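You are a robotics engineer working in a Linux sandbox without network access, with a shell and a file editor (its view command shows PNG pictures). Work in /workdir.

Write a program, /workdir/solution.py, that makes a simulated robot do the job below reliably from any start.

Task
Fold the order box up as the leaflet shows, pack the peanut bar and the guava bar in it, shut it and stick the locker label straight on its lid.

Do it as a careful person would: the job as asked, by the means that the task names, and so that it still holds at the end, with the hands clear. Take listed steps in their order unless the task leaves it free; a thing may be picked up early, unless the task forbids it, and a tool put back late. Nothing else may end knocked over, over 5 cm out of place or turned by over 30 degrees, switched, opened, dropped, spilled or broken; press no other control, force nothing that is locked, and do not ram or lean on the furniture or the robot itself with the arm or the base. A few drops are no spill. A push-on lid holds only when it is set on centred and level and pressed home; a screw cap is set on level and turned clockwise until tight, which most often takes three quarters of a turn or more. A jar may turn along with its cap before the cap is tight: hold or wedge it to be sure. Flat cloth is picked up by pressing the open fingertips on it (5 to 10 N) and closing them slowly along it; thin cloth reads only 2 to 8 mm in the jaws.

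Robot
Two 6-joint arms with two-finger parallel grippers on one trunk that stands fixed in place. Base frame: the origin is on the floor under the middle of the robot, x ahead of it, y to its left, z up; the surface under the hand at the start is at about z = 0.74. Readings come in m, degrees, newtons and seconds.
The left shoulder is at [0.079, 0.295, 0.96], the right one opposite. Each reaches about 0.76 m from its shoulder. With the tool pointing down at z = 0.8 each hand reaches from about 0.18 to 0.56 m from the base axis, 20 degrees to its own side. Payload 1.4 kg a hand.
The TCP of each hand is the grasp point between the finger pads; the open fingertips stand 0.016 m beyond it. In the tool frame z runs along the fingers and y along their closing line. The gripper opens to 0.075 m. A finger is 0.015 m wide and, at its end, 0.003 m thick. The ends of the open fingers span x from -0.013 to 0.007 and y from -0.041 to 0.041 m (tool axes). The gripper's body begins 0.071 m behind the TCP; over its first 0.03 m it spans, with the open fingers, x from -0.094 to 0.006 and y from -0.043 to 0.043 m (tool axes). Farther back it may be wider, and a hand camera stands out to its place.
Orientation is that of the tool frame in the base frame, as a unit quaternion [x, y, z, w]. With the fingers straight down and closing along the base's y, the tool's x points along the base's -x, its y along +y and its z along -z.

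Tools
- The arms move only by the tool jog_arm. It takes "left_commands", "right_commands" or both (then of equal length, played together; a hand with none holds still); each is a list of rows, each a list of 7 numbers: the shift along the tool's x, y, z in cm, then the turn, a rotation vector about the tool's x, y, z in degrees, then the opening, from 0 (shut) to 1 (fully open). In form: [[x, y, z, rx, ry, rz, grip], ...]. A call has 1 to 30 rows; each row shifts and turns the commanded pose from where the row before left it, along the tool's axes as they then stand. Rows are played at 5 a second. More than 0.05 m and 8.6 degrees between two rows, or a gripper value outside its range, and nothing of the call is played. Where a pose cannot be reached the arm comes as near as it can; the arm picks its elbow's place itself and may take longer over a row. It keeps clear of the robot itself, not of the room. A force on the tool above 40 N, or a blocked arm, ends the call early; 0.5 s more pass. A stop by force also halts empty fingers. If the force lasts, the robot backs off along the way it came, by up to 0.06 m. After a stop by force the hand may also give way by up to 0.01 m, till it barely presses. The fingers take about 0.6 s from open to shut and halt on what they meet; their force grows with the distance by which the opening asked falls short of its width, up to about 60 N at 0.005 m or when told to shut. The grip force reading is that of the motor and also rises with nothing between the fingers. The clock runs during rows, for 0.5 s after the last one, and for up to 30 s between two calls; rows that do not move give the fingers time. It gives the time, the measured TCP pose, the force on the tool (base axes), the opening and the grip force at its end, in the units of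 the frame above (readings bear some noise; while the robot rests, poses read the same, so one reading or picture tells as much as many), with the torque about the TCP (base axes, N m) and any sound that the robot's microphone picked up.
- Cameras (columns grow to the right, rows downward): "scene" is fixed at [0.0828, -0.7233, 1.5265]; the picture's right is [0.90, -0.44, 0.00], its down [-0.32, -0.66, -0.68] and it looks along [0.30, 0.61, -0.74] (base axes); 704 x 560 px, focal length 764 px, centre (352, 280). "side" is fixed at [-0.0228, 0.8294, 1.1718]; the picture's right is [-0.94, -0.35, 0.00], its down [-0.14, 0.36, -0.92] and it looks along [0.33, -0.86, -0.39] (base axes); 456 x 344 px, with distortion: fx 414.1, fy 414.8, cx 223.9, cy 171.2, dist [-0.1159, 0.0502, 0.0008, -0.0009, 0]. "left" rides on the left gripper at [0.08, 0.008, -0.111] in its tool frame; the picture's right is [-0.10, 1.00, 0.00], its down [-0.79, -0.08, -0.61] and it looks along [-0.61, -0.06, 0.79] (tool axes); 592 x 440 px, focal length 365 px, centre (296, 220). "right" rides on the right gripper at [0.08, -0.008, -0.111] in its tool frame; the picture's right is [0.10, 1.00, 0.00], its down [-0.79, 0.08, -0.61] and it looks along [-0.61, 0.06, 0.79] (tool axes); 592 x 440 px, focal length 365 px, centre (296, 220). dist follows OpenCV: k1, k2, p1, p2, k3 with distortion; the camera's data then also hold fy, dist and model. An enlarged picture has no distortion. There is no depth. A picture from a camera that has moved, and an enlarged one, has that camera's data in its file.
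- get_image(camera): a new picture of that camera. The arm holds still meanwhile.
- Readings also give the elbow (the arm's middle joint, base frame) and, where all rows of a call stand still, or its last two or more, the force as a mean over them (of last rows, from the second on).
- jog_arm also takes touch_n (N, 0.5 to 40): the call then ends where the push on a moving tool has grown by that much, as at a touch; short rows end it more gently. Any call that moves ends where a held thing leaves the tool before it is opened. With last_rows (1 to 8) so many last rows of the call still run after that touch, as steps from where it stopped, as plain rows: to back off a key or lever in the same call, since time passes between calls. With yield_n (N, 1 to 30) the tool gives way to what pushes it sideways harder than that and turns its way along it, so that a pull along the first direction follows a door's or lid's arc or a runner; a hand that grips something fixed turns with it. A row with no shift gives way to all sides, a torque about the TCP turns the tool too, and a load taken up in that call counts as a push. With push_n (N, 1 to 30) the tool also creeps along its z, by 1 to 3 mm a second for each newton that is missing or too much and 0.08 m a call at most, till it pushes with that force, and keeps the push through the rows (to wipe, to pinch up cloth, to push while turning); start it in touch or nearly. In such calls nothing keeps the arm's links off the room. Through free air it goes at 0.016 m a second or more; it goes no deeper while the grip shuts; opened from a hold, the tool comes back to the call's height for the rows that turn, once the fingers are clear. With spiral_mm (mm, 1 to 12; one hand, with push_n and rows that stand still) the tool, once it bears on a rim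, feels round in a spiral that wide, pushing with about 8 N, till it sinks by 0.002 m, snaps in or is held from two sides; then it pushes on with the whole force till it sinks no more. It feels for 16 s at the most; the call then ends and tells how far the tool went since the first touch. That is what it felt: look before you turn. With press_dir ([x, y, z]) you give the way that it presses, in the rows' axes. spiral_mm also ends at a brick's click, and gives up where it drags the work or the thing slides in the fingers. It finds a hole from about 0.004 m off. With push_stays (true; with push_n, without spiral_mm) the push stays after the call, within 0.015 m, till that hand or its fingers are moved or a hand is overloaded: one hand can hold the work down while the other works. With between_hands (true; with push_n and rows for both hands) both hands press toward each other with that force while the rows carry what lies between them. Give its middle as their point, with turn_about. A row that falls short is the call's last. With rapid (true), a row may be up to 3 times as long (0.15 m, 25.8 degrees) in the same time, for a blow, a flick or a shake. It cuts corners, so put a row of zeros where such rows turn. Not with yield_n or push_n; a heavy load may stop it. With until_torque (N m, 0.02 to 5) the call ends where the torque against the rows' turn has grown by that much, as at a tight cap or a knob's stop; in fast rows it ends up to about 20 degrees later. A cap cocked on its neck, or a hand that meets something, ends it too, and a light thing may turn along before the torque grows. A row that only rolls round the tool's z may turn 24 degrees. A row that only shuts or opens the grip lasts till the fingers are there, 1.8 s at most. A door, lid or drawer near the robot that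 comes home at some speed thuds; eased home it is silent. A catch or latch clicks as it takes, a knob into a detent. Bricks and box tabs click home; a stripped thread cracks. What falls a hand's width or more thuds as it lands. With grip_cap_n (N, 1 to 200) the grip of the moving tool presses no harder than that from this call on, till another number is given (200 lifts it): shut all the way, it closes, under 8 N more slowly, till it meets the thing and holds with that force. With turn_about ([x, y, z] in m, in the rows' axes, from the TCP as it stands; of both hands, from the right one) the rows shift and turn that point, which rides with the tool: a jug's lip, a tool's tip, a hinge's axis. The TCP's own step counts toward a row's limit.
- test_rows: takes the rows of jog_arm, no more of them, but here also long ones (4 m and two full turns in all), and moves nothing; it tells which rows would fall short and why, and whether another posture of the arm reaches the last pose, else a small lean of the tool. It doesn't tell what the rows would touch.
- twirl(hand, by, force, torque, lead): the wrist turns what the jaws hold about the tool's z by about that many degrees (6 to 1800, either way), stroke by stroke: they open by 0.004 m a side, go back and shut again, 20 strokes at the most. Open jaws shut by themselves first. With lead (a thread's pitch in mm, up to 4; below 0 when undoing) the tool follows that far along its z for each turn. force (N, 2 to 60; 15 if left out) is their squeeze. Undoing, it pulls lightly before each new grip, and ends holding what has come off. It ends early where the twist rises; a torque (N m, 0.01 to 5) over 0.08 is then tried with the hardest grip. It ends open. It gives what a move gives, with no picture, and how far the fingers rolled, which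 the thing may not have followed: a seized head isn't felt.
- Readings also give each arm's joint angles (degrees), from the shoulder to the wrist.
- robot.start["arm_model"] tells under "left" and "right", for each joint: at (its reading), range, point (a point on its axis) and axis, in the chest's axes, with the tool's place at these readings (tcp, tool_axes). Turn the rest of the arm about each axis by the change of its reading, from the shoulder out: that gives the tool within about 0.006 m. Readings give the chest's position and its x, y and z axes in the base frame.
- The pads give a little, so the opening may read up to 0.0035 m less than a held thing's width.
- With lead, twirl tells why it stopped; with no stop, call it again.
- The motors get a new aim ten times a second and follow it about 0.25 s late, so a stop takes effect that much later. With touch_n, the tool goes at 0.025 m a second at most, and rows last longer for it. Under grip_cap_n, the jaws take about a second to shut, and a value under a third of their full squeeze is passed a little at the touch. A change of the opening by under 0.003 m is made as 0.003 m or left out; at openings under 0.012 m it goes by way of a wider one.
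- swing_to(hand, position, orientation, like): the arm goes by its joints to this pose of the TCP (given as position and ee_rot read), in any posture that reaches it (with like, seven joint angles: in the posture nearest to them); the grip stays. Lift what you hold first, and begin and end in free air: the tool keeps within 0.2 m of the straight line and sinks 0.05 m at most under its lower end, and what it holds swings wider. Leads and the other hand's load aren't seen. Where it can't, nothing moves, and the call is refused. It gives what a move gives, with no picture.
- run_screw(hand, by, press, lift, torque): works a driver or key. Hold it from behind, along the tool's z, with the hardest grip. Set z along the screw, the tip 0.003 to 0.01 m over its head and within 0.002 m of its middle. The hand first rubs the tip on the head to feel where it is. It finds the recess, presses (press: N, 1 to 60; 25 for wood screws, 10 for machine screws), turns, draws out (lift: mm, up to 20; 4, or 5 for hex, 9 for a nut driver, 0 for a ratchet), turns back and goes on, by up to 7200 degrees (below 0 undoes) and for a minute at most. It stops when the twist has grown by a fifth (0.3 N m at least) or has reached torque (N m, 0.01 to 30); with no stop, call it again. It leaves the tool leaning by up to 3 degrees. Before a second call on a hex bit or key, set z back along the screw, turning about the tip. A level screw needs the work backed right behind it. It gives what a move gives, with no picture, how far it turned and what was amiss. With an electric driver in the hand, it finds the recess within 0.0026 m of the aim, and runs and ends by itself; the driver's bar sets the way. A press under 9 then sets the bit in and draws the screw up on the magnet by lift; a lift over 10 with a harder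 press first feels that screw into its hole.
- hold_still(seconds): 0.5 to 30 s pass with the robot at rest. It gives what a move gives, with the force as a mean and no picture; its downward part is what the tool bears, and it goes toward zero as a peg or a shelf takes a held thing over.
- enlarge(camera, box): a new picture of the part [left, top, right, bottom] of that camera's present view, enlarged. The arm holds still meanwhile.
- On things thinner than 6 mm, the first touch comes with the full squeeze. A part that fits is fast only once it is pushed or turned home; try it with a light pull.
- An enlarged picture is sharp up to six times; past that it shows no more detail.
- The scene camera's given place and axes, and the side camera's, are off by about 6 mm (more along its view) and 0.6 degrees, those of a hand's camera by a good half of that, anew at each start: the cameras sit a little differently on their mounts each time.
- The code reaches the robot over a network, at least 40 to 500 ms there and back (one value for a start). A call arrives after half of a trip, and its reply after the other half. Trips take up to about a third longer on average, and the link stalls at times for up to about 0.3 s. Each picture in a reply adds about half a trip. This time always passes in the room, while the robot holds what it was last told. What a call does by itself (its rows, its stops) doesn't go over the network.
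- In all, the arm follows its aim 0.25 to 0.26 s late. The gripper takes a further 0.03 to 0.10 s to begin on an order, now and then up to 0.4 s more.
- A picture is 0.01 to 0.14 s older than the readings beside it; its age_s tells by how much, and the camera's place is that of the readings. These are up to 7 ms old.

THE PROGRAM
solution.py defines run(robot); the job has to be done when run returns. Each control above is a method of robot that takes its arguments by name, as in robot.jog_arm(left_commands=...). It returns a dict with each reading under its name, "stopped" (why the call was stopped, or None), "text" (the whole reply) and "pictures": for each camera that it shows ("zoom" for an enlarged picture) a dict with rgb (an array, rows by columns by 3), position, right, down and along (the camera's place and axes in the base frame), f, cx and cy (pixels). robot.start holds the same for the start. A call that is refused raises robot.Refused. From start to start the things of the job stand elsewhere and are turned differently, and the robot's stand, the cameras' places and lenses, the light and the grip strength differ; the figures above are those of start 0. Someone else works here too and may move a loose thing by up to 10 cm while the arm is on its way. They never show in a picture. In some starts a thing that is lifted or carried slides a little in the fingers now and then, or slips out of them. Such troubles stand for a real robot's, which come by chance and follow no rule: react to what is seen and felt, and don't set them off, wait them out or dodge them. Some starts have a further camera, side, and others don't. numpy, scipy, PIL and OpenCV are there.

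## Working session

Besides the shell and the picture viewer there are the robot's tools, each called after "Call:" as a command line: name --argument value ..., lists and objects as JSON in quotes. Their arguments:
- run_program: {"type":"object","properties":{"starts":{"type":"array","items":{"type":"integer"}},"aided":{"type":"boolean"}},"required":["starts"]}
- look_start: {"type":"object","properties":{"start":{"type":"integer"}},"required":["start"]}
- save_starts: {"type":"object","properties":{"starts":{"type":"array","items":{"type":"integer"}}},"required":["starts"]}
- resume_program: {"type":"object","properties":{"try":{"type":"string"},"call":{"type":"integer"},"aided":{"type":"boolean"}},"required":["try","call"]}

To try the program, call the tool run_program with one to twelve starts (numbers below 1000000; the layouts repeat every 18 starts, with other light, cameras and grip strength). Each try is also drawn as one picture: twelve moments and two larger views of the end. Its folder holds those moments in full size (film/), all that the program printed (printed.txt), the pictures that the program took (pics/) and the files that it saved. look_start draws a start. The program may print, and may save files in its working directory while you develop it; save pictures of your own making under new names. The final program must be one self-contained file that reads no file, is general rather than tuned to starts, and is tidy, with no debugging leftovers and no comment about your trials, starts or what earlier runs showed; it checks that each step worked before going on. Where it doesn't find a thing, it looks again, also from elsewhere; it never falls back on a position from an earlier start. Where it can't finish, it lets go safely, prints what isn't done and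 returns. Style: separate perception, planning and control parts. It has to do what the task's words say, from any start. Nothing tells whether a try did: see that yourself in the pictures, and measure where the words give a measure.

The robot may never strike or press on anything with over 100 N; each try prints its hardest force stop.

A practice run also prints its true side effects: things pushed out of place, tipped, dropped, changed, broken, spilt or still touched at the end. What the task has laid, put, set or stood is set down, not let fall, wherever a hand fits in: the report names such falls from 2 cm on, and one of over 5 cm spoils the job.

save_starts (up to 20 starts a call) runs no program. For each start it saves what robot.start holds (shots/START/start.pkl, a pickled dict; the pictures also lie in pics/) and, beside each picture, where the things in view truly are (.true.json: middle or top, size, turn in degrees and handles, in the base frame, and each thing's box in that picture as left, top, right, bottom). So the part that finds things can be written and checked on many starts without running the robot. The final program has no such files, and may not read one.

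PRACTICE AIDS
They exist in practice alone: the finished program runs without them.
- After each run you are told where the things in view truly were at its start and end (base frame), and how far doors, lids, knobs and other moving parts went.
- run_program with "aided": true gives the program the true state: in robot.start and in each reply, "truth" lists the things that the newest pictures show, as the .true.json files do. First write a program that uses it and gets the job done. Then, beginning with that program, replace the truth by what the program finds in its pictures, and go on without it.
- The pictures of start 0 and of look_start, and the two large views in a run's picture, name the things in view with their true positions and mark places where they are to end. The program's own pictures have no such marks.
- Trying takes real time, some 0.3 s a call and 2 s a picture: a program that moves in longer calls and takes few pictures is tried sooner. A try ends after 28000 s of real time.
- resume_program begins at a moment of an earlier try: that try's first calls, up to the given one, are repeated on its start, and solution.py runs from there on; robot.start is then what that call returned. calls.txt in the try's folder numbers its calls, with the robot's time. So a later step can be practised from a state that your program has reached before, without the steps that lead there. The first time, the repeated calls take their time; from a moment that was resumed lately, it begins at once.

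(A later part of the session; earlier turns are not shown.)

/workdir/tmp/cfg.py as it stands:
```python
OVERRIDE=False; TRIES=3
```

Call:
run_program --starts '[36,37,39,41,42,46,48,50]' --aided true

```text
start 36: the program ran to its end; ended at 1001 s after 585 calls; force stops 2, the hardest at 40 N; side effects: ob box left side is still touched; ob box left inner is still touched; picture: runs/097_start36/film.png
truly, at the start (base frame, m): order box middle [0.346, 0.008, 0.741], turned -71.0 degrees; peanut bar middle [0.411, 0.255, 0.748], turned 12.0 degrees; order box inside top [0.35, 0.01, 0.743], turned -71.0 degrees; guava bar middle [0.297, 0.344, 0.748], turned -157.0 degrees; locker label middle [0.268, -0.398, 0.815], turned -74.0 degrees; order box left inner wall middle [0.286, 0.185, 0.741], turned to 0.0 degrees (shut 90.0, open 0.0); order box left wall top middle [0.296, 0.155, 0.741], turned to 0.0 degrees (shut 90.0, open 0.0); order box right front ear middle [0.303, -0.127, 0.741], turned to -0.0 degrees (shut 90.0, open 0.0); order box left outer wall middle [0.306, 0.124, 0.741], turned to -0.0 degrees (shut 90.0, open 0.0); order box right outer wall middle [0.386, -0.107, 0.741], turned to -0.0 degrees (shut 90.0, open 0.0); order box right wall top middle [0.396, -0.138, 0.741], turned to 0.0 degrees (shut 90.0, open 0.0); order box left front ear middle [0.229, 0.09, 0.741], turned to -0.0 degrees (shut 90.0, open 0.0); order box front wall middle [0.265, -0.019, 0.741], turned to 0.0 degrees (shut 90.0, open 0.0); order box left back ear middle [0.389, 0.144, 0.741], turned to 0.0 degrees (shut 90.0, open 0.0); order box right inner wall middle [0.406, -0.168, 0.741], turned to 0.0 degrees (shut 90.0, open 0.0);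 order box right back ear middle [0.463, -0.073, 0.741], turned to 0.0 degrees (shut 90.0, open 0.0)
truly, at the end (base frame, m): order box middle [0.381, 0.023, 0.742], turned -88.0 degrees; peanut bar middle [0.458, 0.354, 0.748], turned 90.0 degrees; order box inside top [0.385, 0.023, 0.743], turned -88.0 degrees; guava bar middle [0.297, 0.344, 0.748], turned -157.0 degrees; locker label middle [0.268, -0.398, 0.815], turned -74.0 degrees; order box left inner wall middle [0.378, 0.11, 0.771], turned to 91.8 degrees (shut 90.0, open 0.0); order box left outer wall middle [0.378, 0.116, 0.771], turned to 90.0 degrees (shut 90.0, open 0.0); order box left wall top middle [0.378, 0.113, 0.8], turned to 88.7 degrees (shut 90.0, open 0.0); order box left front ear middle [0.347, 0.112, 0.769], turned to 89.6 degrees (shut 90.0, open 0.0); order box left back ear middle [0.411, 0.114, 0.77], turned to 89.6 degrees (shut 90.0, open 0.0); order box right inner wall middle [0.386, -0.16, 0.757], turned to -0.7 degrees (shut 90.0, open 0.0); order box front wall middle [0.325, 0.021, 0.77], turned to 91.2 degrees (shut 90.0, open 0.0); order box left lid wing middle [0.438, 0.128, 0.855], turned to 0.1 degrees (shut 90.0, open 0.0); order box right wall top middle [0.385, -0.132, 0.743], turned to 26.8 degrees (shut 90.0, open 0.0); order box back wall middle [0.438, 0.024, 0.771], turned to 88.1 degrees (shut 90.0, open 0.0); order box right lid wing middle [0.444, -0.079, 0.855], turned to 0.1 degrees (shut 90.0, open 0.0)
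truly, parts that move: order box left inner wall turns from 90 (shut) to 0 (open) degrees: 0 at the start, 0 to 110.6 on the way, 91.8 at the end; order box left wall top turns from 90 (shut) to 0 (open) degrees: 0 at the start, -0.3 to 92.6 on the way, 88.7 at the end; order box right front ear turns from 90 (shut) to 0 (open) degrees: -0 at the start, -55.6 to 156.6 on the way, 90 at the end; order box left outer wall turns from 90 (shut) to 0 (open) degrees: -0 at the start, -0.2 to 90.5 on the way, 90 at the end; order box right outer wall turns from 90 (shut) to 0 (open) degrees: -0 at the start, -0 to 2.3 on the way, -0 at the end; order box right wall top turns from 90 (shut) to 0 (open) degrees: 0 at the start, -0.3 to 27.3 on the way, 26.8 at the end; order box left front ear turns from 90 (shut) to 0 (open) degrees: -0 at the start, -55.6 to 155.8 on the way, 89.6 at the end; order box front wall turns from 90 (shut) to 0 (open) degrees: 0 at the start, 0 to 153.9 on the way, 91.2 at the end

start 37: the program ran to its end; ended at 274 s after 158 calls; force stops 0; side effects: ob box back is still touched; picture: runs/097_start37/film.png
truly, at the start (base frame, m): order box middle [0.265, 0.152, 0.741], turned -100.0 degrees; peanut bar middle [0.433, 0.394, 0.748], turned -55.0 degrees; order box inside top [0.269, 0.151, 0.743], turned -100.0 degrees; guava bar middle [0.232, 0.493, 0.748], turned -31.0 degrees; locker label middle [0.44, -0.245, 0.815], turned -91.0 degrees; order box right outer wall middle [0.243, 0.032, 0.741], turned to -0.0 degrees (shut 90.0, open 0.0); order box left inner wall middle [0.299, 0.336, 0.741], turned to 0.0 degrees (shut 90.0, open 0.0); order box left wall top middle [0.293, 0.304, 0.741], turned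 to 0.0 degrees (shut 90.0, open 0.0); order box right wall top middle [0.237, 0.0, 0.741], turned to 0.0 degrees (shut 90.0, open 0.0); order box right back ear middle [0.327, 0.024, 0.741], turned to 0.0 degrees (shut 90.0, open 0.0); order box right front ear middle [0.162, 0.054, 0.741], turned to -0.0 degrees (shut 90.0, open 0.0); order box left outer wall middle [0.287, 0.273, 0.741], turned to -0.0 degrees (shut 90.0, open 0.0); order box right inner wall middle [0.232, -0.032, 0.741], turned to 0.0 degrees (shut 90.0, open 0.0); order box back wall middle [0.35, 0.137, 0.741], turned to -0.0 degrees (shut 90.0, open 0.0); order box front wall middle [0.181, 0.167, 0.741], turned to 0.0 degrees (shut 90.0, open 0.0); order box left back ear middle [0.369, 0.25, 0.741], turned to 0.0 degrees (shut 90.0, open 0.0)
truly, at the end (base frame, m): order box middle [0.314, 0.122, 0.742], turned -77.0 degrees; peanut bar middle [0.431, 0.415, 0.748], turned -90.0 degrees; order box inside top [0.318, 0.123, 0.743], turned -77.0 degrees; guava bar middle [0.232, 0.493, 0.748], turned -31.0 degrees; locker label middle [0.44, -0.245, 0.815], turned -91.0 degrees; order box back wall middle [0.397, 0.142, 0.741], turned to -0.0 degrees (shut 90.0, open 0.0); order box right front ear middle [0.258, -0.008, 0.742], turned to 0.0 degrees (shut 90.0, open 0.0); order box front wall middle [0.231, 0.103, 0.742], turned to -0.0 degrees (shut 90.0, open 0.0); order box lid middle [0.479, 0.161, 0.741], turned to 0.0 degrees (shut 90.0, open 0.0); order box right back ear middle [0.422, 0.03, 0.742], turned to 0.0 degrees (shut 90.0, open 0.0); order box right lid wing middle [0.503, 0.06, 0.742], turned to 0.0 degrees (shut 90.0, open 0.0); order box right outer wall middle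 [0.342, 0.003, 0.742], turned to 0.0 degrees (shut 90.0, open 0.0); order box right wall top middle [0.349, -0.028, 0.742], turned to -0.0 degrees (shut 90.0, open 0.0); order box left back ear middle [0.37, 0.253, 0.742], turned to 0.0 degrees (shut 90.0, open 0.0); order box right inner wall middle [0.356, -0.059, 0.742], turned to 0.0 degrees (shut 90.0, open 0.0); order box left lid wing middle [0.457, 0.262, 0.742], turned to 0.0 degrees (shut 90.0, open 0.0)
truly, parts that move: order box right outer wall turns from 90 (shut) to 0 (open) degrees: -0 at the start, -0 to -0 on the way, 0 at the end; order box left inner wall turns from 90 (shut) to 0 (open) degrees: 0 at the start, 0 to 0 on the way, 0 at the end; order box left wall top turns from 90 (shut) to 0 (open) degrees: 0 at the start, 0 to 0 on the way, -0 at the end; order box right wall top turns from 90 (shut) to 0 (open) degrees: 0 at the start, 0 to 0 on the way, -0 at the end; order box right back ear turns from 90 (shut) to 0 (open) degrees: 0 at the start, 0 to 0 on the way, 0 at the end; order box right front ear turns from 90 (shut) to 0 (open) degrees: -0 at the start, -0 to -0 on the way, 0 at the end; order box left outer wall turns from 90 (shut) to 0 (open) degrees: -0 at the start, -0 to -0 on the way, 0 at the end; order box right inner wall turns from 90 (shut) to 0 (open) degrees: 0 at the start, 0 to 0.1 on the way, 0 at the end

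start 39: the program ran to its end; ended at 898 s after 521 calls; force stops 0; side effects: ob box is still touched; picture: runs/097_start39/film.png
truly, at the start (base frame, m): order box middle [0.367, 0.088, 0.741], turned -108.0 degrees; peanut bar middle [0.354, 0.493, 0.748], turned 53.0 degrees; order box inside top [0.371, 0.087, 0.743], turned -108.0 degrees; guava bar middle [0.563, 0.324, 0.748], turned -10.0 degrees; locker label middle [0.464, -0.288, 0.815], turned -52.0 degrees; order box right front ear middle [0.252, 0.004, 0.741], turned to -0.0 degrees (shut 90.0, open 0.0); order box right outer wall middle [0.33, -0.029, 0.741], turned to -0.0 degrees (shut 90.0, open 0.0); order box right wall top middle [0.32, -0.06, 0.741], turned to 0.0 degrees (shut 90.0, open 0.0); order box right inner wall middle [0.31, -0.09, 0.741], turned to 0.0 degrees (shut 90.0, open 0.0); order box front wall middle [0.286, 0.114, 0.741], turned to 0.0 degrees (shut 90.0, open 0.0); order box right back ear middle [0.412, -0.047, 0.741], turned to 0.0 degrees (shut 90.0, open 0.0); order box left front ear middle [0.322, 0.223, 0.741], turned to -0.0 degrees (shut 90.0, open 0.0); order box back wall middle [0.449, 0.062, 0.741], turned to -0.0 degrees (shut 90.0, open 0.0); order box left wall top middle [0.415, 0.235, 0.741], turned to 0.0 degrees (shut 90.0, open 0.0); order box left outer wall middle [0.405, 0.204, 0.741], turned to -0.0 degrees (shut 90.0, open 0.0); order box left inner wall middle [0.424, 0.265, 0.741], turned to 0.0 degrees (shut 90.0, open 0.0)
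truly, at the end (base frame, m): order box middle [0.462, -0.088, 0.788], turned -69.0 degrees; peanut bar middle [0.487, -0.109, 0.784], turned 111.0 degrees; order box inside top [0.466, -0.087, 0.786], turned -69.0 degrees; guava bar middle [0.405, 0.473, 0.748], turned -89.0 degrees; locker label middle [0.464, -0.288, 0.815], turned -52.0 degrees; order box left front ear middle [0.434, -0.003, 0.831], turned to 89.5 degrees (shut 90.0, open 0.0); order box left outer wall middle [0.451, 0.007, 0.807], turned to 89.5 degrees (shut 90.0, open 0.0); order box left inner wall middle [0.454, 0.001, 0.807], turned to 91.3 degrees (shut 90.0, open 0.0); order box left wall top middle [0.474, 0.012, 0.823], turned to 88.0 degrees (shut 90.0, open 0.0); order box front wall middle [0.455, -0.092, 0.851], turned to 90.7 degrees (shut 90.0, open 0.0); order box left back ear middle [0.468, 0.011, 0.78], turned to 89.5 degrees (shut 90.0, open 0.0); order box back wall middle [0.515, -0.068, 0.759], turned to 90.2 degrees (shut 90.0, open 0.0); order box left lid wing middle [0.546, 0.055, 0.803], turned to 0.1 degrees (shut 90.0, open 0.0); order box right front ear middle [0.499, -0.171, 0.828], turned to 90.0 degrees (shut 90.0, open 0.0); order box right inner wall middle [0.516, -0.16, 0.804], turned to 90.5 degrees (shut 90.0, open 0.0); order box lid middle [0.583, -0.042, 0.801], turned to -8.3 degrees (shut 90.0, open 0.0)
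truly, parts that move: order box right front ear turns from 90 (shut) to 0 (open) degrees: -0 at the start, -29.3 to 149 on the way, 90 at the end; order box right outer wall turns from 90 (shut) to 0 (open) degrees: -0 at the start, -0 to 90.4 on the way, 89.5 at the end; order box right wall top turns from 90 (shut) to 0 (open) degrees: 0 at the start, 0 to 98.6 on the way, 88.9 at the end; order box right inner wall turns from 90 (shut) to 0 (open) degrees: 0 at the start, 0 to 109.4 on the way, 90.5 at the end; order box front wall turns from 90 (shut) to 0 (open) degrees: 0 at the start, 0 to 147.2 on the way, 90.7 at the end; order box right back ear turns from 90 (shut) to 0 (open) degrees: 0 at the start, -28.3 to 152.5 on the way, 89.5 at the end; order box left front ear turns from 90 (shut) to 0 (open) degrees: -0 at the start, -29.3 to 155.4 on the way, 89.5 at the end; order box back wall turns from 90 (shut) to 0 (open) degrees: -0 at the start, -0 to 148.2 on the way, 90.2 at the end

start 41: the program ran to its end; ended at 296 s after 198 calls; force stops 0; side effects: ob box front is still touched; ob box right front ear is still touched; ob box right inner is still touched; ob box left inner is still touched; ob box right dust is still touched; ob box right back ear is still touched; picture: runs/097_start41/film.png
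truly, at the start (base frame, m): order box middle [0.343, 0.112, 0.741], turned -90.0 degrees; peanut bar middle [0.304, 0.381, 0.748], turned -28.0 degrees; order box inside top [0.347, 0.112, 0.743], turned -90.0 degrees; guava bar middle [0.4, 0.425, 0.748], turned -176.0 degrees; locker label middle [0.49, -0.283, 0.815], turned -78.0 degrees; order box right front ear middle [0.259, -0.003, 0.741], turned to -0.0 degrees (shut 90.0, open 0.0); order box right outer wall middle [0.344, -0.01, 0.741], turned to -0.0 degrees (shut 90.0, open 0.0); order box left inner wall middle [0.341, 0.299, 0.741], turned to 0.0 degrees (shut 90.0, open 0.0); order box right wall top middle [0.344, -0.043, 0.741], turned to 0.0 degrees (shut 90.0, open 0.0); order box front wall middle [0.257, 0.112, 0.741], turned to 0.0 degrees (shut 90.0, open 0.0); order box left wall top middle [0.341, 0.267, 0.741], turned to 0.0 degrees (shut 90.0, open 0.0); order box right inner wall middle [0.344, -0.074, 0.741], turned to 0.0 degrees (shut 90.0, open 0.0); order box left outer wall middle [0.342, 0.235, 0.741], turned to -0.0 degrees (shut 90.0, open 0.0); order box right back ear middle [0.428, -0.002, 0.741], turned to 0.0 degrees (shut 90.0, open 0.0); order box left front ear middle [0.258, 0.226, 0.741], turned to -0.0 degrees (shut 90.0, open 0.0); order box left back ear middle [0.426, 0.228, 0.741], turned to 0.0 degrees (shut 90.0, open 0.0)
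truly, at the end (base frame, m): order box middle [0.241, 0.096, 0.742], turned -127.0 degrees; peanut bar middle [0.513, 0.304, 0.748], turned -90.0 degrees; order box inside top [0.245, 0.094, 0.744], turned -127.0 degrees; guava bar middle [0.4, 0.425, 0.748], turned -176.0 degrees; locker label middle [0.49, -0.283, 0.815], turned -78.0 degrees; order box right back ear middle [0.219, -0.03, 0.771], turned to 2.1 degrees (shut 90.0, open 0.0); order box left inner wall middle [0.354, 0.246, 0.741], turned to 0.1 degrees (shut 90.0, open 0.0); order box left wall top middle [0.335, 0.22, 0.741], turned to -0.1 degrees (shut 90.0, open 0.0); order box right outer wall middle [0.168, -0.001, 0.744], turned to 0.1 degrees (shut 90.0, open 0.0); order box right wall top middle [0.148, -0.027, 0.744], turned to 0.0 degrees (shut 90.0, open 0.0); order box left outer wall middle [0.315, 0.194, 0.742], turned to 0.6 degrees (shut 90.0, open 0.0); order box back wall middle [0.289, 0.061, 0.771], turned to 84.6 degrees (shut 90.0, open 0.0); order box right lid wing middle [0.233, -0.025, 0.857], turned to 0.1 degrees (shut 90.0, open 0.0); order box left front ear middle [0.269, 0.219, 0.769], turned to -16.0 degrees (shut 90.0, open 0.0); order box left back ear middle [0.358, 0.153, 0.769], turned to -1.3 degrees (shut 90.0, open 0.0); order box right inner wall middle [0.129, -0.053, 0.745], turned to 0.0 degrees (shut 90.0, open 0.0)
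truly, parts that move: order box right front ear turns from 90 (shut) to 0 (open) degrees: -0 at the start, -34 to -0 on the way, -16 at the end; order box right outer wall turns from 90 (shut) to 0 (open) degrees: -0 at the start, -0 to 1 on the way, 0.1 at the end; order box left inner wall turns from 90 (shut) to 0 (open) degrees: 0 at the start, 0 to 1.7 on the way, 0.1 at the end; order box right wall top turns from 90 (shut) to 0 (open) degrees: 0 at the start, 0 to 0 on the way, 0 at the end; order box front wall turns from 90 (shut) to 0 (open) degrees: 0 at the start, 0 to 148.1 on the way, 88 at the end; order box left wall top turns from 90 (shut) to 0 (open) degrees: 0 at the start, -0.2 to 1.9 on the way, -0.1 at the end; order box right inner wall turns from 90 (shut) to 0 (open) degrees: 0 at the start, 0 to 0 on the way, 0 at the end; order box left outer wall turns from 90 (shut) to 0 (open) degrees: -0 at the start, -0.3 to 2.2 on the way, 0.6 at the end

start 42: the program ran to its end; ended at 601 s after 313 calls; force stops 0; side effects: ob guava broken; ob box is still touched; ob box right side is still touched; picture: runs/097_start42/film.png
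truly, at the start (base frame, m): order box middle [0.383, 0.064, 0.741], turned -81.0 degrees; peanut bar middle [0.291, 0.34, 0.748], turned -121.0 degrees; order box inside top [0.386, 0.065, 0.743], turned -81.0 degrees; guava bar middle [0.489, 0.389, 0.748], turned 20.0 degrees; locker label middle [0.399, -0.27, 0.815], turned -128.0 degrees; order box right front ear middle [0.317, -0.062, 0.741], turned to -0.0 degrees (shut 90.0, open 0.0); order box left inner wall middle [0.355, 0.249, 0.741], turned to 0.0 degrees (shut 90.0, open 0.0); order box left wall top middle [0.359, 0.217, 0.741], turned to 0.0 degrees (shut 90.0, open 0.0); order box front wall middle [0.298, 0.051, 0.741], turned to 0.0 degrees (shut 90.0, open 0.0); order box left outer wall middle [0.364, 0.185, 0.741], turned to -0.0 degrees (shut 90.0, open 0.0); order box right outer wall middle [0.401, -0.057, 0.741], turned to -0.0 degrees (shut 90.0, open 0.0); order box right wall top middle [0.406, -0.089, 0.741], turned to 0.0 degrees (shut 90.0, open 0.0); order box left back ear middle [0.449, 0.19, 0.741], turned to 0.0 degrees (shut 90.0, open 0.0); order box left front ear middle [0.282, 0.165, 0.741], turned to -0.0 degrees (shut 90.0, open 0.0); order box right inner wall middle [0.411, -0.121, 0.741], turned to 0.0 degrees (shut 90.0, open 0.0); order box right back ear middle [0.483, -0.037, 0.741], turned to 0.0 degrees (shut 90.0, open 0.0)
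truly, at the end (base frame, m): order box middle [0.401, 0.092, 0.741], turned -91.0 degrees; peanut bar middle [0.539, 0.27, 0.748], turned -91.0 degrees; order box inside top [0.405, 0.092, 0.743], turned -91.0 degrees; guava bar middle [0.477, 0.42, 0.748], turned 89.0 degrees; locker label middle [0.399, -0.27, 0.815], turned -128.0 degrees; order box right outer wall middle [0.399, -0.031, 0.741], turned to -0.0 degrees (shut 90.0, open 0.0); order box left wall top middle [0.404, 0.247, 0.742], turned to -0.0 degrees (shut 90.0, open 0.0); order box right wall top middle [0.399, -0.063, 0.741], turned to -0.0 degrees (shut 90.0, open 0.0); order box right front ear middle [0.334, -0.021, 0.769], turned to -19.0 degrees (shut 90.0, open 0.0); order box left inner wall middle [0.404, 0.278, 0.742], turned to 0.1 degrees (shut 90.0, open 0.0); order box left outer wall middle [0.403, 0.214, 0.742], turned to 0.1 degrees (shut 90.0, open 0.0); order box left back ear middle [0.452, 0.195, 0.775], turned to 56.5 degrees (shut 90.0, open 0.0); order box right back ear middle [0.471, -0.024, 0.765], turned to -9.8 degrees (shut 90.0, open 0.0); order box right inner wall middle [0.398, -0.095, 0.742], turned to 0.1 degrees (shut 90.0, open 0.0); order box left front ear middle [0.338, 0.206, 0.769], turned to -18.4 degrees (shut 90.0, open 0.0); order box front wall middle [0.344, 0.093, 0.77], turned to 88.0 degrees (shut 90.0, open 0.0)
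truly, parts that move: order box right front ear turns from 90 (shut) to 0 (open) degrees: -0 at the start, -38 to -0 on the way, -19 at the end; order box left inner wall turns from 90 (shut) to 0 (open) degrees: 0 at the start, 0 to 0.1 on the way, 0.1 at the end; order box left wall top turns from 90 (shut) to 0 (open) degrees: 0 at the start, 0 to 0 on the way, -0 at the end; order box front wall turns from 90 (shut) to 0 (open) degrees: 0 at the start, 0 to 149.2 on the way, 88 at the end; order box left outer wall turns from 90 (shut) to 0 (open) degrees: -0 at the start, -0 to 1 on the way, 0.1 at the end; order box right outer wall turns from 90 (shut) to 0 (open) degrees: -0 at the start, -0.7 to 2.4 on the way, -0 at the end; order box right wall top turns from 90 (shut) to 0 (open) degrees: 0 at the start, -0.2 to 2.3 on the way, -0 at the end; order box left back ear turns from 90 (shut) to 0 (open) degrees: 0 at the start, -31.1 to 100.8 on the way, 56.5 at the end

start 46: the program ran to its end; ended at 816 s after 361 calls; force stops 0; side effects: ob box left inner is still touched; picture: runs/097_start46/film.png
truly, at the start (base frame, m): order box middle [0.33, 0.119, 0.741], turned -85.0 degrees; peanut bar middle [0.372, 0.364, 0.748], turned -136.0 degrees; order box inside top [0.334, 0.12, 0.743], turned -85.0 degrees; guava bar middle [0.349, 0.477, 0.748], turned -62.0 degrees; locker label middle [0.383, -0.28, 0.815], turned -60.0 degrees; order box right front ear middle [0.255, -0.002, 0.742], turned to 0.0 degrees (shut 90.0, open 0.0); order box right outer wall middle [0.34, -0.003, 0.742], turned to 0.0 degrees (shut 90.0, open 0.0); order box right wall top middle [0.343, -0.035, 0.742], turned to 0.0 degrees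 (shut 90.0, open 0.0); order box front wall middle [0.245, 0.112, 0.742], turned to 0.0 degrees (shut 90.0, open 0.0); order box right inner wall middle [0.345, -0.067, 0.742], turned to 0.0 degrees (shut 90.0, open 0.0); order box right back ear middle [0.423, 0.012, 0.741], turned to 0.0 degrees (shut 90.0, open 0.0); order box left inner wall middle [0.314, 0.305, 0.742], turned to 0.0 degrees (shut 90.0, open 0.0); order box left wall top middle [0.316, 0.274, 0.742], turned to 0.0 degrees (shut 90.0, open 0.0); order box left outer wall middle [0.319, 0.241, 0.742], turned to -0.0 degrees (shut 90.0, open 0.0); order box left back ear middle [0.404, 0.241, 0.742], turned to 0.0 degrees (shut 90.0, open 0.0); order box back wall middle [0.415, 0.127, 0.741], turned to 0.0 degrees (shut 90.0, open 0.0)
truly, at the end (base frame, m): order box middle [0.378, 0.114, 0.742], turned -90.0 degrees; peanut bar middle [0.491, 0.424, 0.748], turned -90.0 degrees; order box inside top [0.382, 0.114, 0.743], turned -90.0 degrees; guava bar middle [0.349, 0.477, 0.748], turned -62.0 degrees; locker label middle [0.383, -0.28, 0.815], turned -60.0 degrees; order box left inner wall middle [0.378, 0.301, 0.741], turned to 0.3 degrees (shut 90.0, open 0.0); order box left wall top middle [0.378, 0.269, 0.741], turned to -0.3 degrees (shut 90.0, open 0.0); order box right wall top middle [0.377, -0.04, 0.742], turned to -0.0 degrees (shut 90.0, open 0.0); order box right inner wall middle [0.377, -0.072, 0.742], turned to 0.0 degrees (shut 90.0, open 0.0); order box right outer wall middle [0.377, -0.008, 0.742], turned to 0.0 degrees (shut 90.0, open 0.0); order box right back ear middle [0.434, 0.003, 0.772], turned to 31.1 degrees (shut 90.0, open 0.0); order box left outer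 wall middle [0.378, 0.237, 0.742], turned to -0.0 degrees (shut 90.0, open 0.0); order box left back ear middle [0.428, 0.217, 0.776], turned to 58.2 degrees (shut 90.0, open 0.0); order box right front ear middle [0.304, 0.005, 0.769], turned to -37.9 degrees (shut 90.0, open 0.0); order box left front ear middle [0.345, 0.204, 0.77], turned to 92.1 degrees (shut 90.0, open 0.0); order box right lid wing middle [0.484, 0.011, 0.844], turned to 0.2 degrees (shut 90.0, open 0.0)
truly, parts that move: order box right front ear turns from 90 (shut) to 0 (open) degrees: 0 at the start, -67.5 to 0 on the way, -37.9 at the end; order box right outer wall turns from 90 (shut) to 0 (open) degrees: 0 at the start, 0 to 1.7 on the way, 0 at the end; order box right wall top turns from 90 (shut) to 0 (open) degrees: 0 at the start, 0 to 0 on the way, -0 at the end; order box front wall turns from 90 (shut) to 0 (open) degrees: 0 at the start, 0 to 157.5 on the way, 88 at the end; order box right inner wall turns from 90 (shut) to 0 (open) degrees: 0 at the start, 0 to 0 on the way, 0 at the end; order box right back ear turns from 90 (shut) to 0 (open) degrees: 0 at the start, -24.8 to 72.3 on the way, 31.1 at the end; order box left inner wall turns from 90 (shut) to 0 (open) degrees: 0 at the start, 0 to 0.9 on the way, 0.3 at the end; order box left wall top turns from 90 (shut) to 0 (open) degrees: 0 at the start, -0.4 to 1.5 on the way, -0.3 at the end

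start 48: the program ran to its end; ended at 492 s after 269 calls; force stops 0; side effects: ob box right inner is still touched; picture: runs/097_start48/film.png
truly, at the start (base frame, m): order box middle [0.401, 0.138, 0.741], turned -79.0 degrees; peanut bar middle [0.453, 0.428, 0.748], turned 72.0 degrees; order box inside top [0.405, 0.139, 0.743], turned -79.0 degrees; guava bar middle [0.572, 0.396, 0.748], turned 25.0 degrees; locker label middle [0.559, -0.233, 0.815], turned -71.0 degrees; order box right front ear middle [0.341, 0.009, 0.741], turned to -0.0 degrees (shut 90.0, open 0.0); order box front wall middle [0.318, 0.121, 0.741], turned to 0.0 degrees (shut 90.0, open 0.0); order box right outer wall middle [0.425, 0.018, 0.741], turned to -0.0 degrees (shut 90.0, open 0.0); order box right wall top middle [0.432, -0.014, 0.741], turned to 0.0 degrees (shut 90.0, open 0.0); order box right inner wall middle [0.438, -0.045, 0.741], turned to 0.0 degrees (shut 90.0, open 0.0); order box left front ear middle [0.296, 0.234, 0.741], turned to -0.0 degrees (shut 90.0, open 0.0); order box right back ear middle [0.506, 0.042, 0.741], turned to 0.0 degrees (shut 90.0, open 0.0); order box back wall middle [0.485, 0.155, 0.741], turned to -0.0 degrees (shut 90.0, open 0.0); order box left outer wall middle [0.377, 0.258, 0.741], turned to -0.0 degrees (shut 90.0, open 0.0); order box left wall top middle [0.371, 0.29, 0.741], turned to 0.0 degrees (shut 90.0, open 0.0); order box left inner wall middle [0.364, 0.321, 0.741], turned to 0.0 degrees (shut 90.0, open 0.0)
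truly, at the end (base frame, m): order box middle [0.395, 0.041, 0.742], turned -94.0 degrees; peanut bar middle [0.453, 0.428, 0.748], turned 72.0 degrees; order box inside top [0.399, 0.041, 0.743], turned -94.0 degrees; guava bar middle [0.572, 0.396, 0.748], turned 25.0 degrees; locker label middle [0.559, -0.233, 0.815], turned -71.0 degrees; order box right inner wall middle [0.382, -0.145, 0.741], turned to 0.2 degrees (shut 90.0, open 0.0); order box right wall top middle [0.384, -0.113, 0.741], turned to -0.2 degrees (shut 90.0, open 0.0); order box left wall top middle [0.407, 0.196, 0.742], turned to -0.1 degrees (shut 90.0, open 0.0); order box left inner wall middle [0.409, 0.228, 0.742], turned to -0.1 degrees (shut 90.0, open 0.0); order box left outer wall middle [0.404, 0.164, 0.742], turned to 0.2 degrees (shut 90.0, open 0.0); order box left back ear middle [0.457, 0.147, 0.773], turned to 38.1 degrees (shut 90.0, open 0.0); order box right outer wall middle [0.386, -0.081, 0.742], turned to -0.0 degrees (shut 90.0, open 0.0); order box left front ear middle [0.338, 0.16, 0.768], turned to -15.4 degrees (shut 90.0, open 0.0); order box right back ear middle [0.459, -0.078, 0.765], turned to -9.9 degrees (shut 90.0, open 0.0); order box right front ear middle [0.322, -0.068, 0.768], turned to -14.9 degrees (shut 90.0, open 0.0); order box left lid wing middle [0.506, 0.137, 0.845], turned to 0.1 degrees (shut 90.0, open 0.0)
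truly, parts that move: order box right front ear turns from 90 (shut) to 0 (open) degrees: -0 at the start, -32 to -0 on the way, -14.9 at the end; order box front wall turns from 90 (shut) to 0 (open) degrees: 0 at the start, 0 to 147.5 on the way, 84.3 at the end; order box right outer wall turns from 90 (shut) to 0 (open) degrees: -0 at the start, -0.1 to 2.3 on the way, -0 at the end; order box right wall top turns from 90 (shut) to 0 (open) degrees: 0 at the start, -0.2 to 1.4 on the way, -0.2 at the end; order box right inner wall turns from 90 (shut) to 0 (open) degrees: 0 at the start, 0 to 1 on the way, 0.2 at the end; order box left front ear turns from 90 (shut) to 0 (open) degrees: -0 at the start, -32 to -0 on the way, -15.4 at the end; order box right back ear turns from 90 (shut) to 0 (open) degrees: 0 at the start, -23.4 to 0.3 on the way, -9.9 at the end; order box back wall turns from 90 (shut) to 0 (open) degrees: -0 at the start, -0 to 146.2 on the way, 65.2 at the end

start 50: the program ran to its end; ended at 385 s after 225 calls; force stops 0; side effects: ob box on the floor; picture: runs/097_start50/film.png
truly, at the start (base frame, m): order box middle [0.407, 0.168, 0.741], turned -121.0 degrees; peanut bar middle [0.453, 0.456, 0.748], turned 148.0 degrees; order box inside top [0.41, 0.166, 0.743], turned -121.0 degrees; guava bar middle [0.662, 0.25, 0.748], turned 70.0 degrees; locker label middle [0.542, -0.297, 0.815], turned -110.0 degrees; order box right inner wall middle [0.311, 0.008, 0.741], turned to 0.0 degrees (shut 90.0, open 0.0); order box right wall top middle [0.327, 0.036, 0.741], turned to 0.0 degrees (shut 90.0, open 0.0); order box left front ear middle [0.394, 0.31, 0.741], turned to -0.0 degrees (shut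 90.0, open 0.0); order box front wall middle [0.334, 0.212, 0.741], turned to 0.0 degrees (shut 90.0, open 0.0); order box right outer wall middle [0.344, 0.063, 0.741], turned to -0.0 degrees (shut 90.0, open 0.0); order box right front ear middle [0.276, 0.113, 0.741], turned to -0.0 degrees (shut 90.0, open 0.0); order box left outer wall middle [0.47, 0.273, 0.741], turned to -0.0 degrees (shut 90.0, open 0.0); order box right back ear middle [0.42, 0.027, 0.741], turned to 0.0 degrees (shut 90.0, open 0.0); order box left wall top middle [0.487, 0.301, 0.741], turned to 0.0 degrees (shut 90.0, open 0.0); order box left inner wall middle [0.503, 0.328, 0.741], turned to 0.0 degrees (shut 90.0, open 0.0); order box left back ear middle [0.538, 0.223, 0.741], turned to 0.0 degrees (shut 90.0, open 0.0)
truly, at the end (base frame, m): order box middle [0.255, 0.124, 0.057], turned -40.0 degrees; peanut bar middle [0.453, 0.456, 0.748], turned 148.0 degrees; guava bar middle [0.662, 0.25, 0.748], turned 70.0 degrees; locker label middle [0.542, -0.297, 0.815], turned -110.0 degrees; label feeder middle [0.598, -0.317, 0.777], turned -110.0 degrees
truly, parts that move: order box right inner wall turns from 90 (shut) to 0 (open) degrees: 0 at the start, 0 to 0 on the way, 0 at the end; order box right wall top turns from 90 (shut) to 0 (open) degrees: 0 at the start, 0 to 0 on the way, -0 at the end; order box left front ear turns from 90 (shut) to 0 (open) degrees: -0 at the start, -52.5 to -0 on the way, -28.3 at the end; order box front wall turns from 90 (shut) to 0 (open) degrees: 0 at the start, 0 to 153 on the way, 91.3 at the end; order box right outer wall turns from 90 (shut) to 0 (open) degrees: -0 at the start, -0.1 to 2.4 on the way, 0.1 at the end; order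 box right front ear turns from 90 (shut) to 0 (open) degrees: -0 at the start, -52.5 to -0 on the way, -28.4 at the end; order box left outer wall turns from 90 (shut) to 0 (open) degrees: -0 at the start, -3.4 to 3.3 on the way, -3.4 at the end; order box right back ear turns from 90 (shut) to 0 (open) degrees: 0 at the start, -7 to 2.6 on the way, 1.5 at the end
```

```bash
cd /workdir
python3 sm.py 097 0 11 "48 42 46"
```

```text
(no output)
```

```bash
cd /workdir && cat sm.py; python3 sm.py 097 0 11 48 42 46
```

```text
# compact log: python3 sm.py 088 [from_stage to_stage] [starts..]
import sys,glob,re
run=sys.argv[1]; a,b=(int(sys.argv[2]),int(sys.argv[3])) if len(sys.argv)>3 else (99,99); S=sys.argv[4:]
for d in sorted(glob.glob(f'/workdir/runs/{run}_start*'),key=lambda d:int(d.split('start')[1])):
    s=d.split('start')[1]
    if S and s not in S: continue
    st=0; o=[]
    for l in open(d+'/log.txt'):
        n,t,x=l.rstrip().split(' ',2); x=x.strip()
        if x.startswith('=='):
            st=int(x.split()[1])
            if a<=st<=b: o.append(f'[{st}]')
        elif x.startswith(('FAIL','EXC')):
            x=re.sub(r'a move ended early: |\(the readings.*|the force on the tool passed its |; the commanded.*','',x); o.append(f'**{st}@{n} '+(x[:400] if x.startswith('EXC') and 'Failure' not in x else 'EXC' if x.startswith('EXC') else x.split(' [')[0][5:80]))
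        elif x.startswith(('DONE','end real','STOPPED','FINAL')): o.append(x.replace('end real',t+' real'))
        elif a<=st<=b:
            if x.startswith('look'): x=x[9:].strip() if float(x[5:9])>.6 else x
            elif x.startswith('#'): x=re.sub(r' \(.*?\) c',' c',x); x=re.sub(r' +',' ',x.split('| hold')[0][1:].strip()); x=f'#{n} '+x
            elif x.startswith('>>'): x=x[3:].split(';')[0][:60]
            if x: o.append(x)
    print(f'S{s}:','; '.join(o))
S42: [0]; edge 0.176 leaflet 639,56,-15.0; box 357,55,9.7; cal 1.18 -12.8,1.5,-0.2,-0.1,-0.7 0.8,-5.3,-0.7,-0.1,-0.4 G -14.2,-0.3,-0.3; edge 0.176 leaflet 650,58,-16.0; [1]; #61 bar_shifts L c2.1 margin6; spot left peanut bar 278,339,-31.4 E0.2,-0.9,-0.1 z-1; spot scene peanut bar 526,270,-0.5 E-0.0,1.3,0.8 z1; box 369,64,8.7; #77 bar_shifts L c0.4; spot left guava bar 473,387,-69.5 E-3.9,-1.1,0.8 z-3; spot scene guava bar 463,421,-1.0 E-1.3,1.7,0.3 z1; #93 slide_blank L c0.6; #93 beside R c0.6; box 355,85,-4.5; #103 first_folds L c3.6; box 357,87,-5.6 TILT7 bottom=7; TILT34 bottom=34 front=51; box 364,94,-2.1 bottom=0 front=47 back=28; [2]; #140 front_wall_folds L c0.3; front=137 lfe=-4 rfe=-4; front=139 lfe=-9 rfe=-9; front=142 lfe=-16 rfe=-16; front=146 lfe=-27(!-15) rfe=-27; front=149 lfe=-36 rfe=-37; front=89 lfe=-18 rfe=-19; [3]; #184 back_wall_folds L c12.6 lw:1@3; box 359,94,-0.9 back=139 lbe=-7 rbe=-7; back=141 lbe=-10 rbe=-10; back=144 lbe=-17 rbe=-17; back=147 lbe=-25 rbe=-25; box 357,94,-0.4 back=138 lid=3 lbe=-14 rbe=-14 rw=-10(!-1); [4]; #227 ear_folds L c3.7; box 326,91,-22.9 back=87(!138) lw=0(!-70) rw=-10(!-1); #237 ear_folds L c1.6; back=87(!138) tuck=160? lw=0(!-70) rbe=-14(!-60) rw=-10(!-1); right hand out of reach, approached as far as the arm can: r; regain right -6,-2,-1; **4@243 out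 of reach; back=141? tuck=1(!157) lw=0(!-79) rbe=-14(!125) rw=-10(!-1); #251 ear_folds L c1.3; back=87(!141) tuck=157? lbe=-60? lw=0(!-80) rbe=-14(!126) rw=-10(!-1); box 327,93,-22.6 front=90? back=141? lbe=-14(!-60) lw=0(!-80) rbe=-14(!126) rw=-1?; front=89? back=70? tuck=8?; rw=-10(!-3); #280 box_returns L c0.0; back=74 tuck=1 rw=-3?; box 387,92,-0.7; #294 ear_folds L c0.7; lw=4? rw=-10; back=72? tuck=5? lw=0 rw=-7?; back=64? lbe=56 lw=3? rbe=-10; **4@313 EXC; 598s real 898 cpu 85 pics 175
S46: [0]; edge 0.234 leaflet 699,-3,-10.0; box 333,115,4.8; cal 1.31 2.5,-1.7,0.1,-0.1,-0.4 -0.7,1.7,-0.2,-0.0,-0.8 G 1.7,-3.4,-0.4; edge 0.236 leaflet 696,-6,-10.0; [1]; #60 bar_shifts L c1.0; spot left peanut bar 377,360,-47.1 E1.6,-0.5,-0.7 z-1; spot scene peanut bar 495,420,0.1 E0.2,0.8,0.5 z0; box 330,115,4.9; #76 slide_blank L c0.5; #76 beside R c0.6; box 380,120,-4.5; #86 first_folds L c2.6 ARM:14@25; TILT8 bottom=8; TILT34 bottom=34 front=51; box 374,110,-1.6 bottom=0 front=47 back=29; [2]; #121 front_wall_folds L c0.2; front=138 lfe=-6 rfe=-6; front=140 lfe=-11 rfe=-11; front=142 lfe=-16 rfe=-16; front=146 lfe=-27 rfe=-27; front=156 lfe=-63(!-41) rfe=-63(!-48); front=94 lfe=-38 rfe=-38; [3]; #164 back_wall_folds R c5.5 rw:5@2; front=96?; front=94 back=139 lbe=-6 rbe=-6(!119); back=141 lbe=-10 rbe=-10; back=143 lbe=-15 rbe=-15(!-7); lbe=-19 rbe=-19; back=146 lbe=-23 rbe=-23; back=87 lbe=-11 rbe=-11; [4]; #216 ear_folds L c1.3; box 372,110,-2.2 lfe=-41?; back=65 lfe=-38 lbe=58 rbe=-8; #247 ear_folds L c1.0; lfe=-42?; back=61 lfe=-38 lbe=58(!76); [5]; #265 ear_folds L c0.6; lbe=58(!76); lbe=75?; front=88 lfe=92 lbe=58; [6]; #285 ear_folds R c0.5; box 380,111,-0.4 rbe=40; #314 ear_folds R c0.7; back=64? rbe=31; #343 ear_folds R c0.8; **6@361 EXC; 813s real 1169 cpu 79 pics 205
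S48: [0]; edge 0.298 leaflet 799,98,-7.0; box 397,144,11.4; shot failed ('right', -20, (10, 5), 0.17) 722.44,0.97; shot failed ('right', -50, (20, 0), 0.03) 240.45,0.95; cal 1.08 2.5,-2.5,-0.9,-0.3,-0.4 -11.8,4.6,0.3,0.3,-0.9 G 4.8,1.2,0.1; edge 0.294 leaflet 809,97,-7.0; [1]; #56 slide_blank L c0.6; #56 beside R c0.5; box 406,140,11.6; box 432,95,0.3; #66 slide_blank L c0.5; #66 beside R c0.6; regain right -0,-6,-3; box 445,66,-6.8; #78 first_folds L c3.0 ARM:12@25; box 448,68,-6.3; TILT8 bottom=8; TILT36 bottom=36 front=48; box 384,40,-0.6 bottom=0 front=45 back=29; [2]; #114 front_wall_folds R c0.3; front=139 lfe=-9 rfe=-9; front=143 lfe=-19 rfe=-19; front=147 lfe=-29 rfe=-29; front=88 lfe=-15 rfe=-15; [3]; #146 back_wall_folds L c5.6 lw:5@2; front=90?; front=88 back=138 lbe=-5 rbe=-5; back=140 lbe=-9 rbe=-9; back=142 lbe=-13 rbe=-13; lbe=-17 rbe=-17; back=145 lbe=-20 rbe=-20; lbe=-23 rbe=-23; front=90? back=86 lbe=-10 rbe=-10; [4]; #198 ear_folds L c0.0; box 398,41,-3.5 front=85? back=65? lbe=49; #221 ear_folds L c0.3; front=86?; box 401,42,-3.9 lbe=38; front=84; #250 ear_folds L c0.3; front=86?; **4@269 EXC; 490s real 752 cpu 57 pics 158
```

```bash
cd /workdir && python3 sm.py 097 1 21 36 39 | sed 's/spot [a-z]* [a-z]* bar [^;]*; //g'; python3 sm.py 097 1 21 37 41 50| sed 's/spot [a-z]* [a-z]* bar [^;]*; //g'
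```

```text
S36: [1]; #70 bar_shifts L c0.6; box 354,12,19.0; #89 first_folds R c1.5; TILT8 bottom=8; TILT36 bottom=36 front=49; box 373,34,3.9 bottom=0 front=46 back=30; [2]; #122 front_wall_folds L c0.4; front=137 lfe=-4 rfe=-4; front=141 lfe=-13 rfe=-13; front=144 lfe=-20 rfe=-20; front=147 lfe=-28 rfe=-28; front=150 lfe=-40 rfe=-40(!-32); front=92 lfe=-30 rfe=-30; [3]; #164 back_wall_folds L c3.4; back=138 lbe=-4(!2) rbe=-4; back=140 lbe=-7(!15) rbe=-7(!-1); back=142 lbe=-11 rfe=-33? rbe=-11(!-2); box 361,32,6.7 E7.5,0.8,-2.3 lbe=-11(!110) rfe=-36?; stopped in row 2 (right hand): the force on the tool passed ; regain left -16,31,-34; regain right -1,2,1; **3@200 stopped in row 2 (right hand): limit at 40 N ; box 311,21,22.3 back=82? lbe=-0 rfe=-30 rbe=-3?; #214 box_returns L c0.0; box 381,28,0.4 front=90 back=80; #228 back_wall_folds R c1.5; rbe=-0; back=140 lbe=-7 rbe=-7; back=143 lbe=-14 rbe=-14; back=145 lbe=-19 rbe=-19; back=147 lbe=-26 rbe=-26; back=87 lbe=-13 rfe=-33? rbe=-13; [4]; #267 ear_folds L c0.3; lbe=-11? rfe=-30; lbe=-13; back=80? lbe=90; [5]; #286 ear_folds L c1.5 margin3; front=83? lfe=93; [6]; #298 ear_folds R c0.3; front=86; front=83?; box 383,28,1.9 back=65? rbe=64(!135); [7]; #319 ear_folds R c0.8; front=86 rbe=134?; front=87? rfe=93 rbe=64; [8]; [9]; [10]; #331 ear_folds R c0.3 rfe:1@6; rbe=64(!58); #354 ear_folds R c0.7 rfe:1@6; box 386,27,2.6 rbe=63(!134); [11]; [12]; #374 side_lifts L c0.2; rbe=63(!132); rbe=63(!133); lo=22 lt=4 rbe=63(!126); #394 back_wall_folds L c2.5; regain right -2,-2,-6; lt=0? rbe=63(!126); rbe=63(!125); back=88 rbe=63(!124); #413 side_rolls L c7.5 lid:4@11 lw:4@10 tuck:1@15; lt=4 rbe=63(!123); stopped in row 12 (right hand): the force on the tool passed; regain left -1,-2,-7; regain right 2,-1,2; **12@423 stopped in row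 12 (right hand): limit at 40 N ; lfe=90(!99) lbe=90(!96) lo=90 lt=69 li=109 rbe=124?; #433 side_rolls L c7.7 lid:4@9 lw:4@9 tuck:2@12; lfe=99? lbe=96? lt=66? rbe=63(!126); box 388,28,3.0 lt=69 rbe=63(!126); stopped in row 15 (left hand): the held thing left the tool; regain left -5,-3,-8; regain right 2,0,2; heard: click, click; lfe=90(!100) lbe=90 lt=81 li=99 rbe=63(!127); #456 top_presses L 10 c0.5; lfe=90(!101) rfe=96? rbe=128?; lfe=90(!84) lbe=90(!95) lt=89 li=90; [13]; #471 side_lifts R c0.3; rbe=63(!130); box 390,28,2.5 rfe=92? rbe=128? ro=9? rt=22(!1); #490 side_rolls R c5.6 feeder:9@1; rt=1?; rbe=131? rt=22(!1); front=91 rbe=64(!128) ro=-0; **13@518 the side wall sprang back; rfe=88? rbe=128?; #530 side_lifts R c0.5; regain right 11,1,5; rbe=64(!129); rbe=128? rt=26; **13@551 the finger slipped off the side panel's edge; #563 side_lifts R c0.5; rt=22?; regain right 8,0,2; box 389,27,1.6 rbe=64(!128) rt=26; rbe=127?; **13@585 the finger slipped off the side panel's edge; **13@585 EXC; 1000s real 1611 cpu 106 pics 313
S39: [1]; #66 slide_blank L c0.5; #66 beside R c0.6; box 360,88,-17.8; box 343,41,-15.6; #76 first_folds L c1.6; TILT8 bottom=8; TILT35 bottom=35 front=49; box 353,27,-4.1 bottom=0 front=46 back=29; [2]; #111 front_wall_folds L c1.2; front=137 lfe=-5 rfe=-5; front=140 lfe=-10 rfe=-10; front=143 lfe=-18 rfe=-18; front=147 lfe=-28 rfe=-28; front=88 lfe=-14 rfe=-14; [3]; #149 back_wall_folds R c5.5 rw:4@3; back=139 lid=3 lbe=-5 rbe=-5; back=143 lbe=-13 rbe=-13; back=147 lbe=-23 rbe=-23; back=88 lbe=-14 rbe=-14; [4]; #187 box_returns L c0.0; box 379,80,0.3; #204 ear_folds L c26.5 leaflet:-37@0; lbe=-17?; back=86? lbe=-14; back=80? lbe=89; [5]; #223 ear_folds L c-0.2; front=83 lfe=92; [6]; #236 ear_folds R c2.5 feeder:9@0; back=78? rbe=91; [7]; #257 ear_folds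 R c0.7 margin4; rfe=88; [8]; [9]; [10]; [11]; [12]; #271 side_lifts L c0.7; lo=24; #292 front_wall_folds L c-0.3; front=86; #301 back_wall_folds R c1.5; back=89; #317 side_rolls L c1.9 tuck:5@13; box 381,78,0.7; heard: click, click; front=88? lfe=90 lo=90 lt=82 li=98; #340 top_presses L 10 c0.5; lid=0; lbe=90(!108) lt=89 li=90(!103); [13]; #355 side_lifts R c2.7; box 382,80,1.5 ro=24; #376 side_rolls R c2.5; box 381,82,1.5 ro=90 rt=78(!52) ri=101(!60); #404 top_presses R 10 c0.5; rt=79(!52) ri=100(!59); heard: click, click; rfe=90(!83) rbe=90(!84) rt=89(!72) ri=90(!106); [14]; #431 bar_packs L c1.8 rt:4@11 ri:3@11; regain left -5,2,-4; in box True 2,-30,9 yaw 0 tilt 0; [15]; #461 bar_shifts L c43.1 leaflet:-52@2 tuck:5@0; WAY left 4.6 approach leaflet:-7@24 tuck:-1@22; regain left -8,-3,-11; WAY left 13.2 carry_bar leaflet:-51@0 lid:-9@1 tuck:8@2 lw:7@1; regain left -8,-6,-7; #480 bar_packs L c1.8 lt:3@11 li:3@11; regain left 21,-6,27; look 0.16 E7.3,76.0,-9.2 TILT90 front=91 back=91; **15@499 the box isn't seen; look 0.32 box 428,24,14.1 E44.9,11.5,-0.1 TILT87 back=89? tuck=65? lw=-50? rw=0(!160); #511 box_returns L c0.1; regain left -19,9,-0; look 0.11 E-27.0,111.8,-7.5 TILT55 lid=-8(!-0) lw=0(!-50) rw=160?; **15@521 the box isn't seen; **15@521 EXC; 896s real 1365 cpu 97 pics 272
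S37: [1]; #64 bar_shifts L c0.4; box 275,154,-10.1; #80 slide_blank L c0.6; #80 beside R c0.7; box 325,126,13.4; #90 first_folds R c3.2 margin5; regain right 5,-1,3; right hand out of reach, approached as far as the arm can: r; regain right 4,-0,1; **1@106 out of reach; #117 first_folds R c3.2 margin5; right hand out of reach, approached as far as the arm can: r; regain right 6,-0,2; **1@131 out of reach; #142 first_folds R c3.2 margin5; regain right 5,-0,3; right hand out of reach, approached as far as the arm can: r; regain right 4,1,2; **1@158 out of reach; **1@158 EXC; 274s real 400 cpu 70 pics 77
S41: [1]; #61 bar_shifts L c1.4; box 350,107,-0.1; #78 first_folds L c2.8 ARM:15@25; box 351,109,-0.1; TILT4 bottom=4; TILT35 bottom=35 front=50; box 369,66,-0.2 bottom=0 front=46 back=29; [2]; #111 front_wall_folds R c0.3; front=137 lfe=-4 rfe=-4; front=140 lfe=-11 rfe=-11; front=143 lfe=-18 rfe=-18; front=147 lfe=-28 rfe=-28; front=88 lfe=-16 rfe=-16; [3]; #148 back_wall_folds R c3.1; back=137 lbe=-3 rbe=-3; back=139; lbe=-8 rbe=-8; box 323,70,-13.4 back=100 lbe=-1 rbe=-1; look 0.47 box 272,81,-29.0 E18.7,-8.4,6.8 front=94? back=84(!93) rbe=-1(!56); right hand out of reach, approached as far as the arm can: r; regain right -69,-39,-50; regain left 3,-4,-0; **3@198 out of reach; **3@198 EXC; 296s real 543 cpu 73 pics 123
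S50: [1]; #55 slide_blank L c0.5; #55 beside R c0.7; regain right -6,-5,1; box 408,165,-31.1; box 422,101,-19.3; #67 slide_blank L c0.5; #67 beside R c0.6; box 438,39,-9.0; #77 first_folds L c2.5 ARM:19@25 margin6; box 439,41,-9.3 TILT9 bottom=9; TILT35 bottom=35 front=50; box 387,31,-1.5 bottom=0 front=46 back=30; [2]; #112 front_wall_folds R c0.2; front=138 lfe=-7 rfe=-7; front=142 lfe=-15 rfe=-15; front=147 lfe=-28 rfe=-28(!-23); front=151 lfe=-44(!-36) rfe=-44; front=91 lfe=-28 rfe=-28; [3]; #149 back_wall_folds R c4.9; back=138 lbe=-4 rbe=-4; box 371,32,-6.2; box 334,40,-16.5 back=105 lbe=-1 rbe=-1; box 272,74,-37.7 front=95? back=88; right hand out of reach, approached as far as the arm can: r; regain right -47,-46,-53; regain left 3,-3,-2; **3@202 out of reach; heard: thud; look 0.00 E16.0,-46.9,-87.6 TILT78 back=92?; look 0.00 E16.0,-46.9,-87.6 TILT78; **3@225 EXC; 370s real 656 cpu 73 pics 147
```

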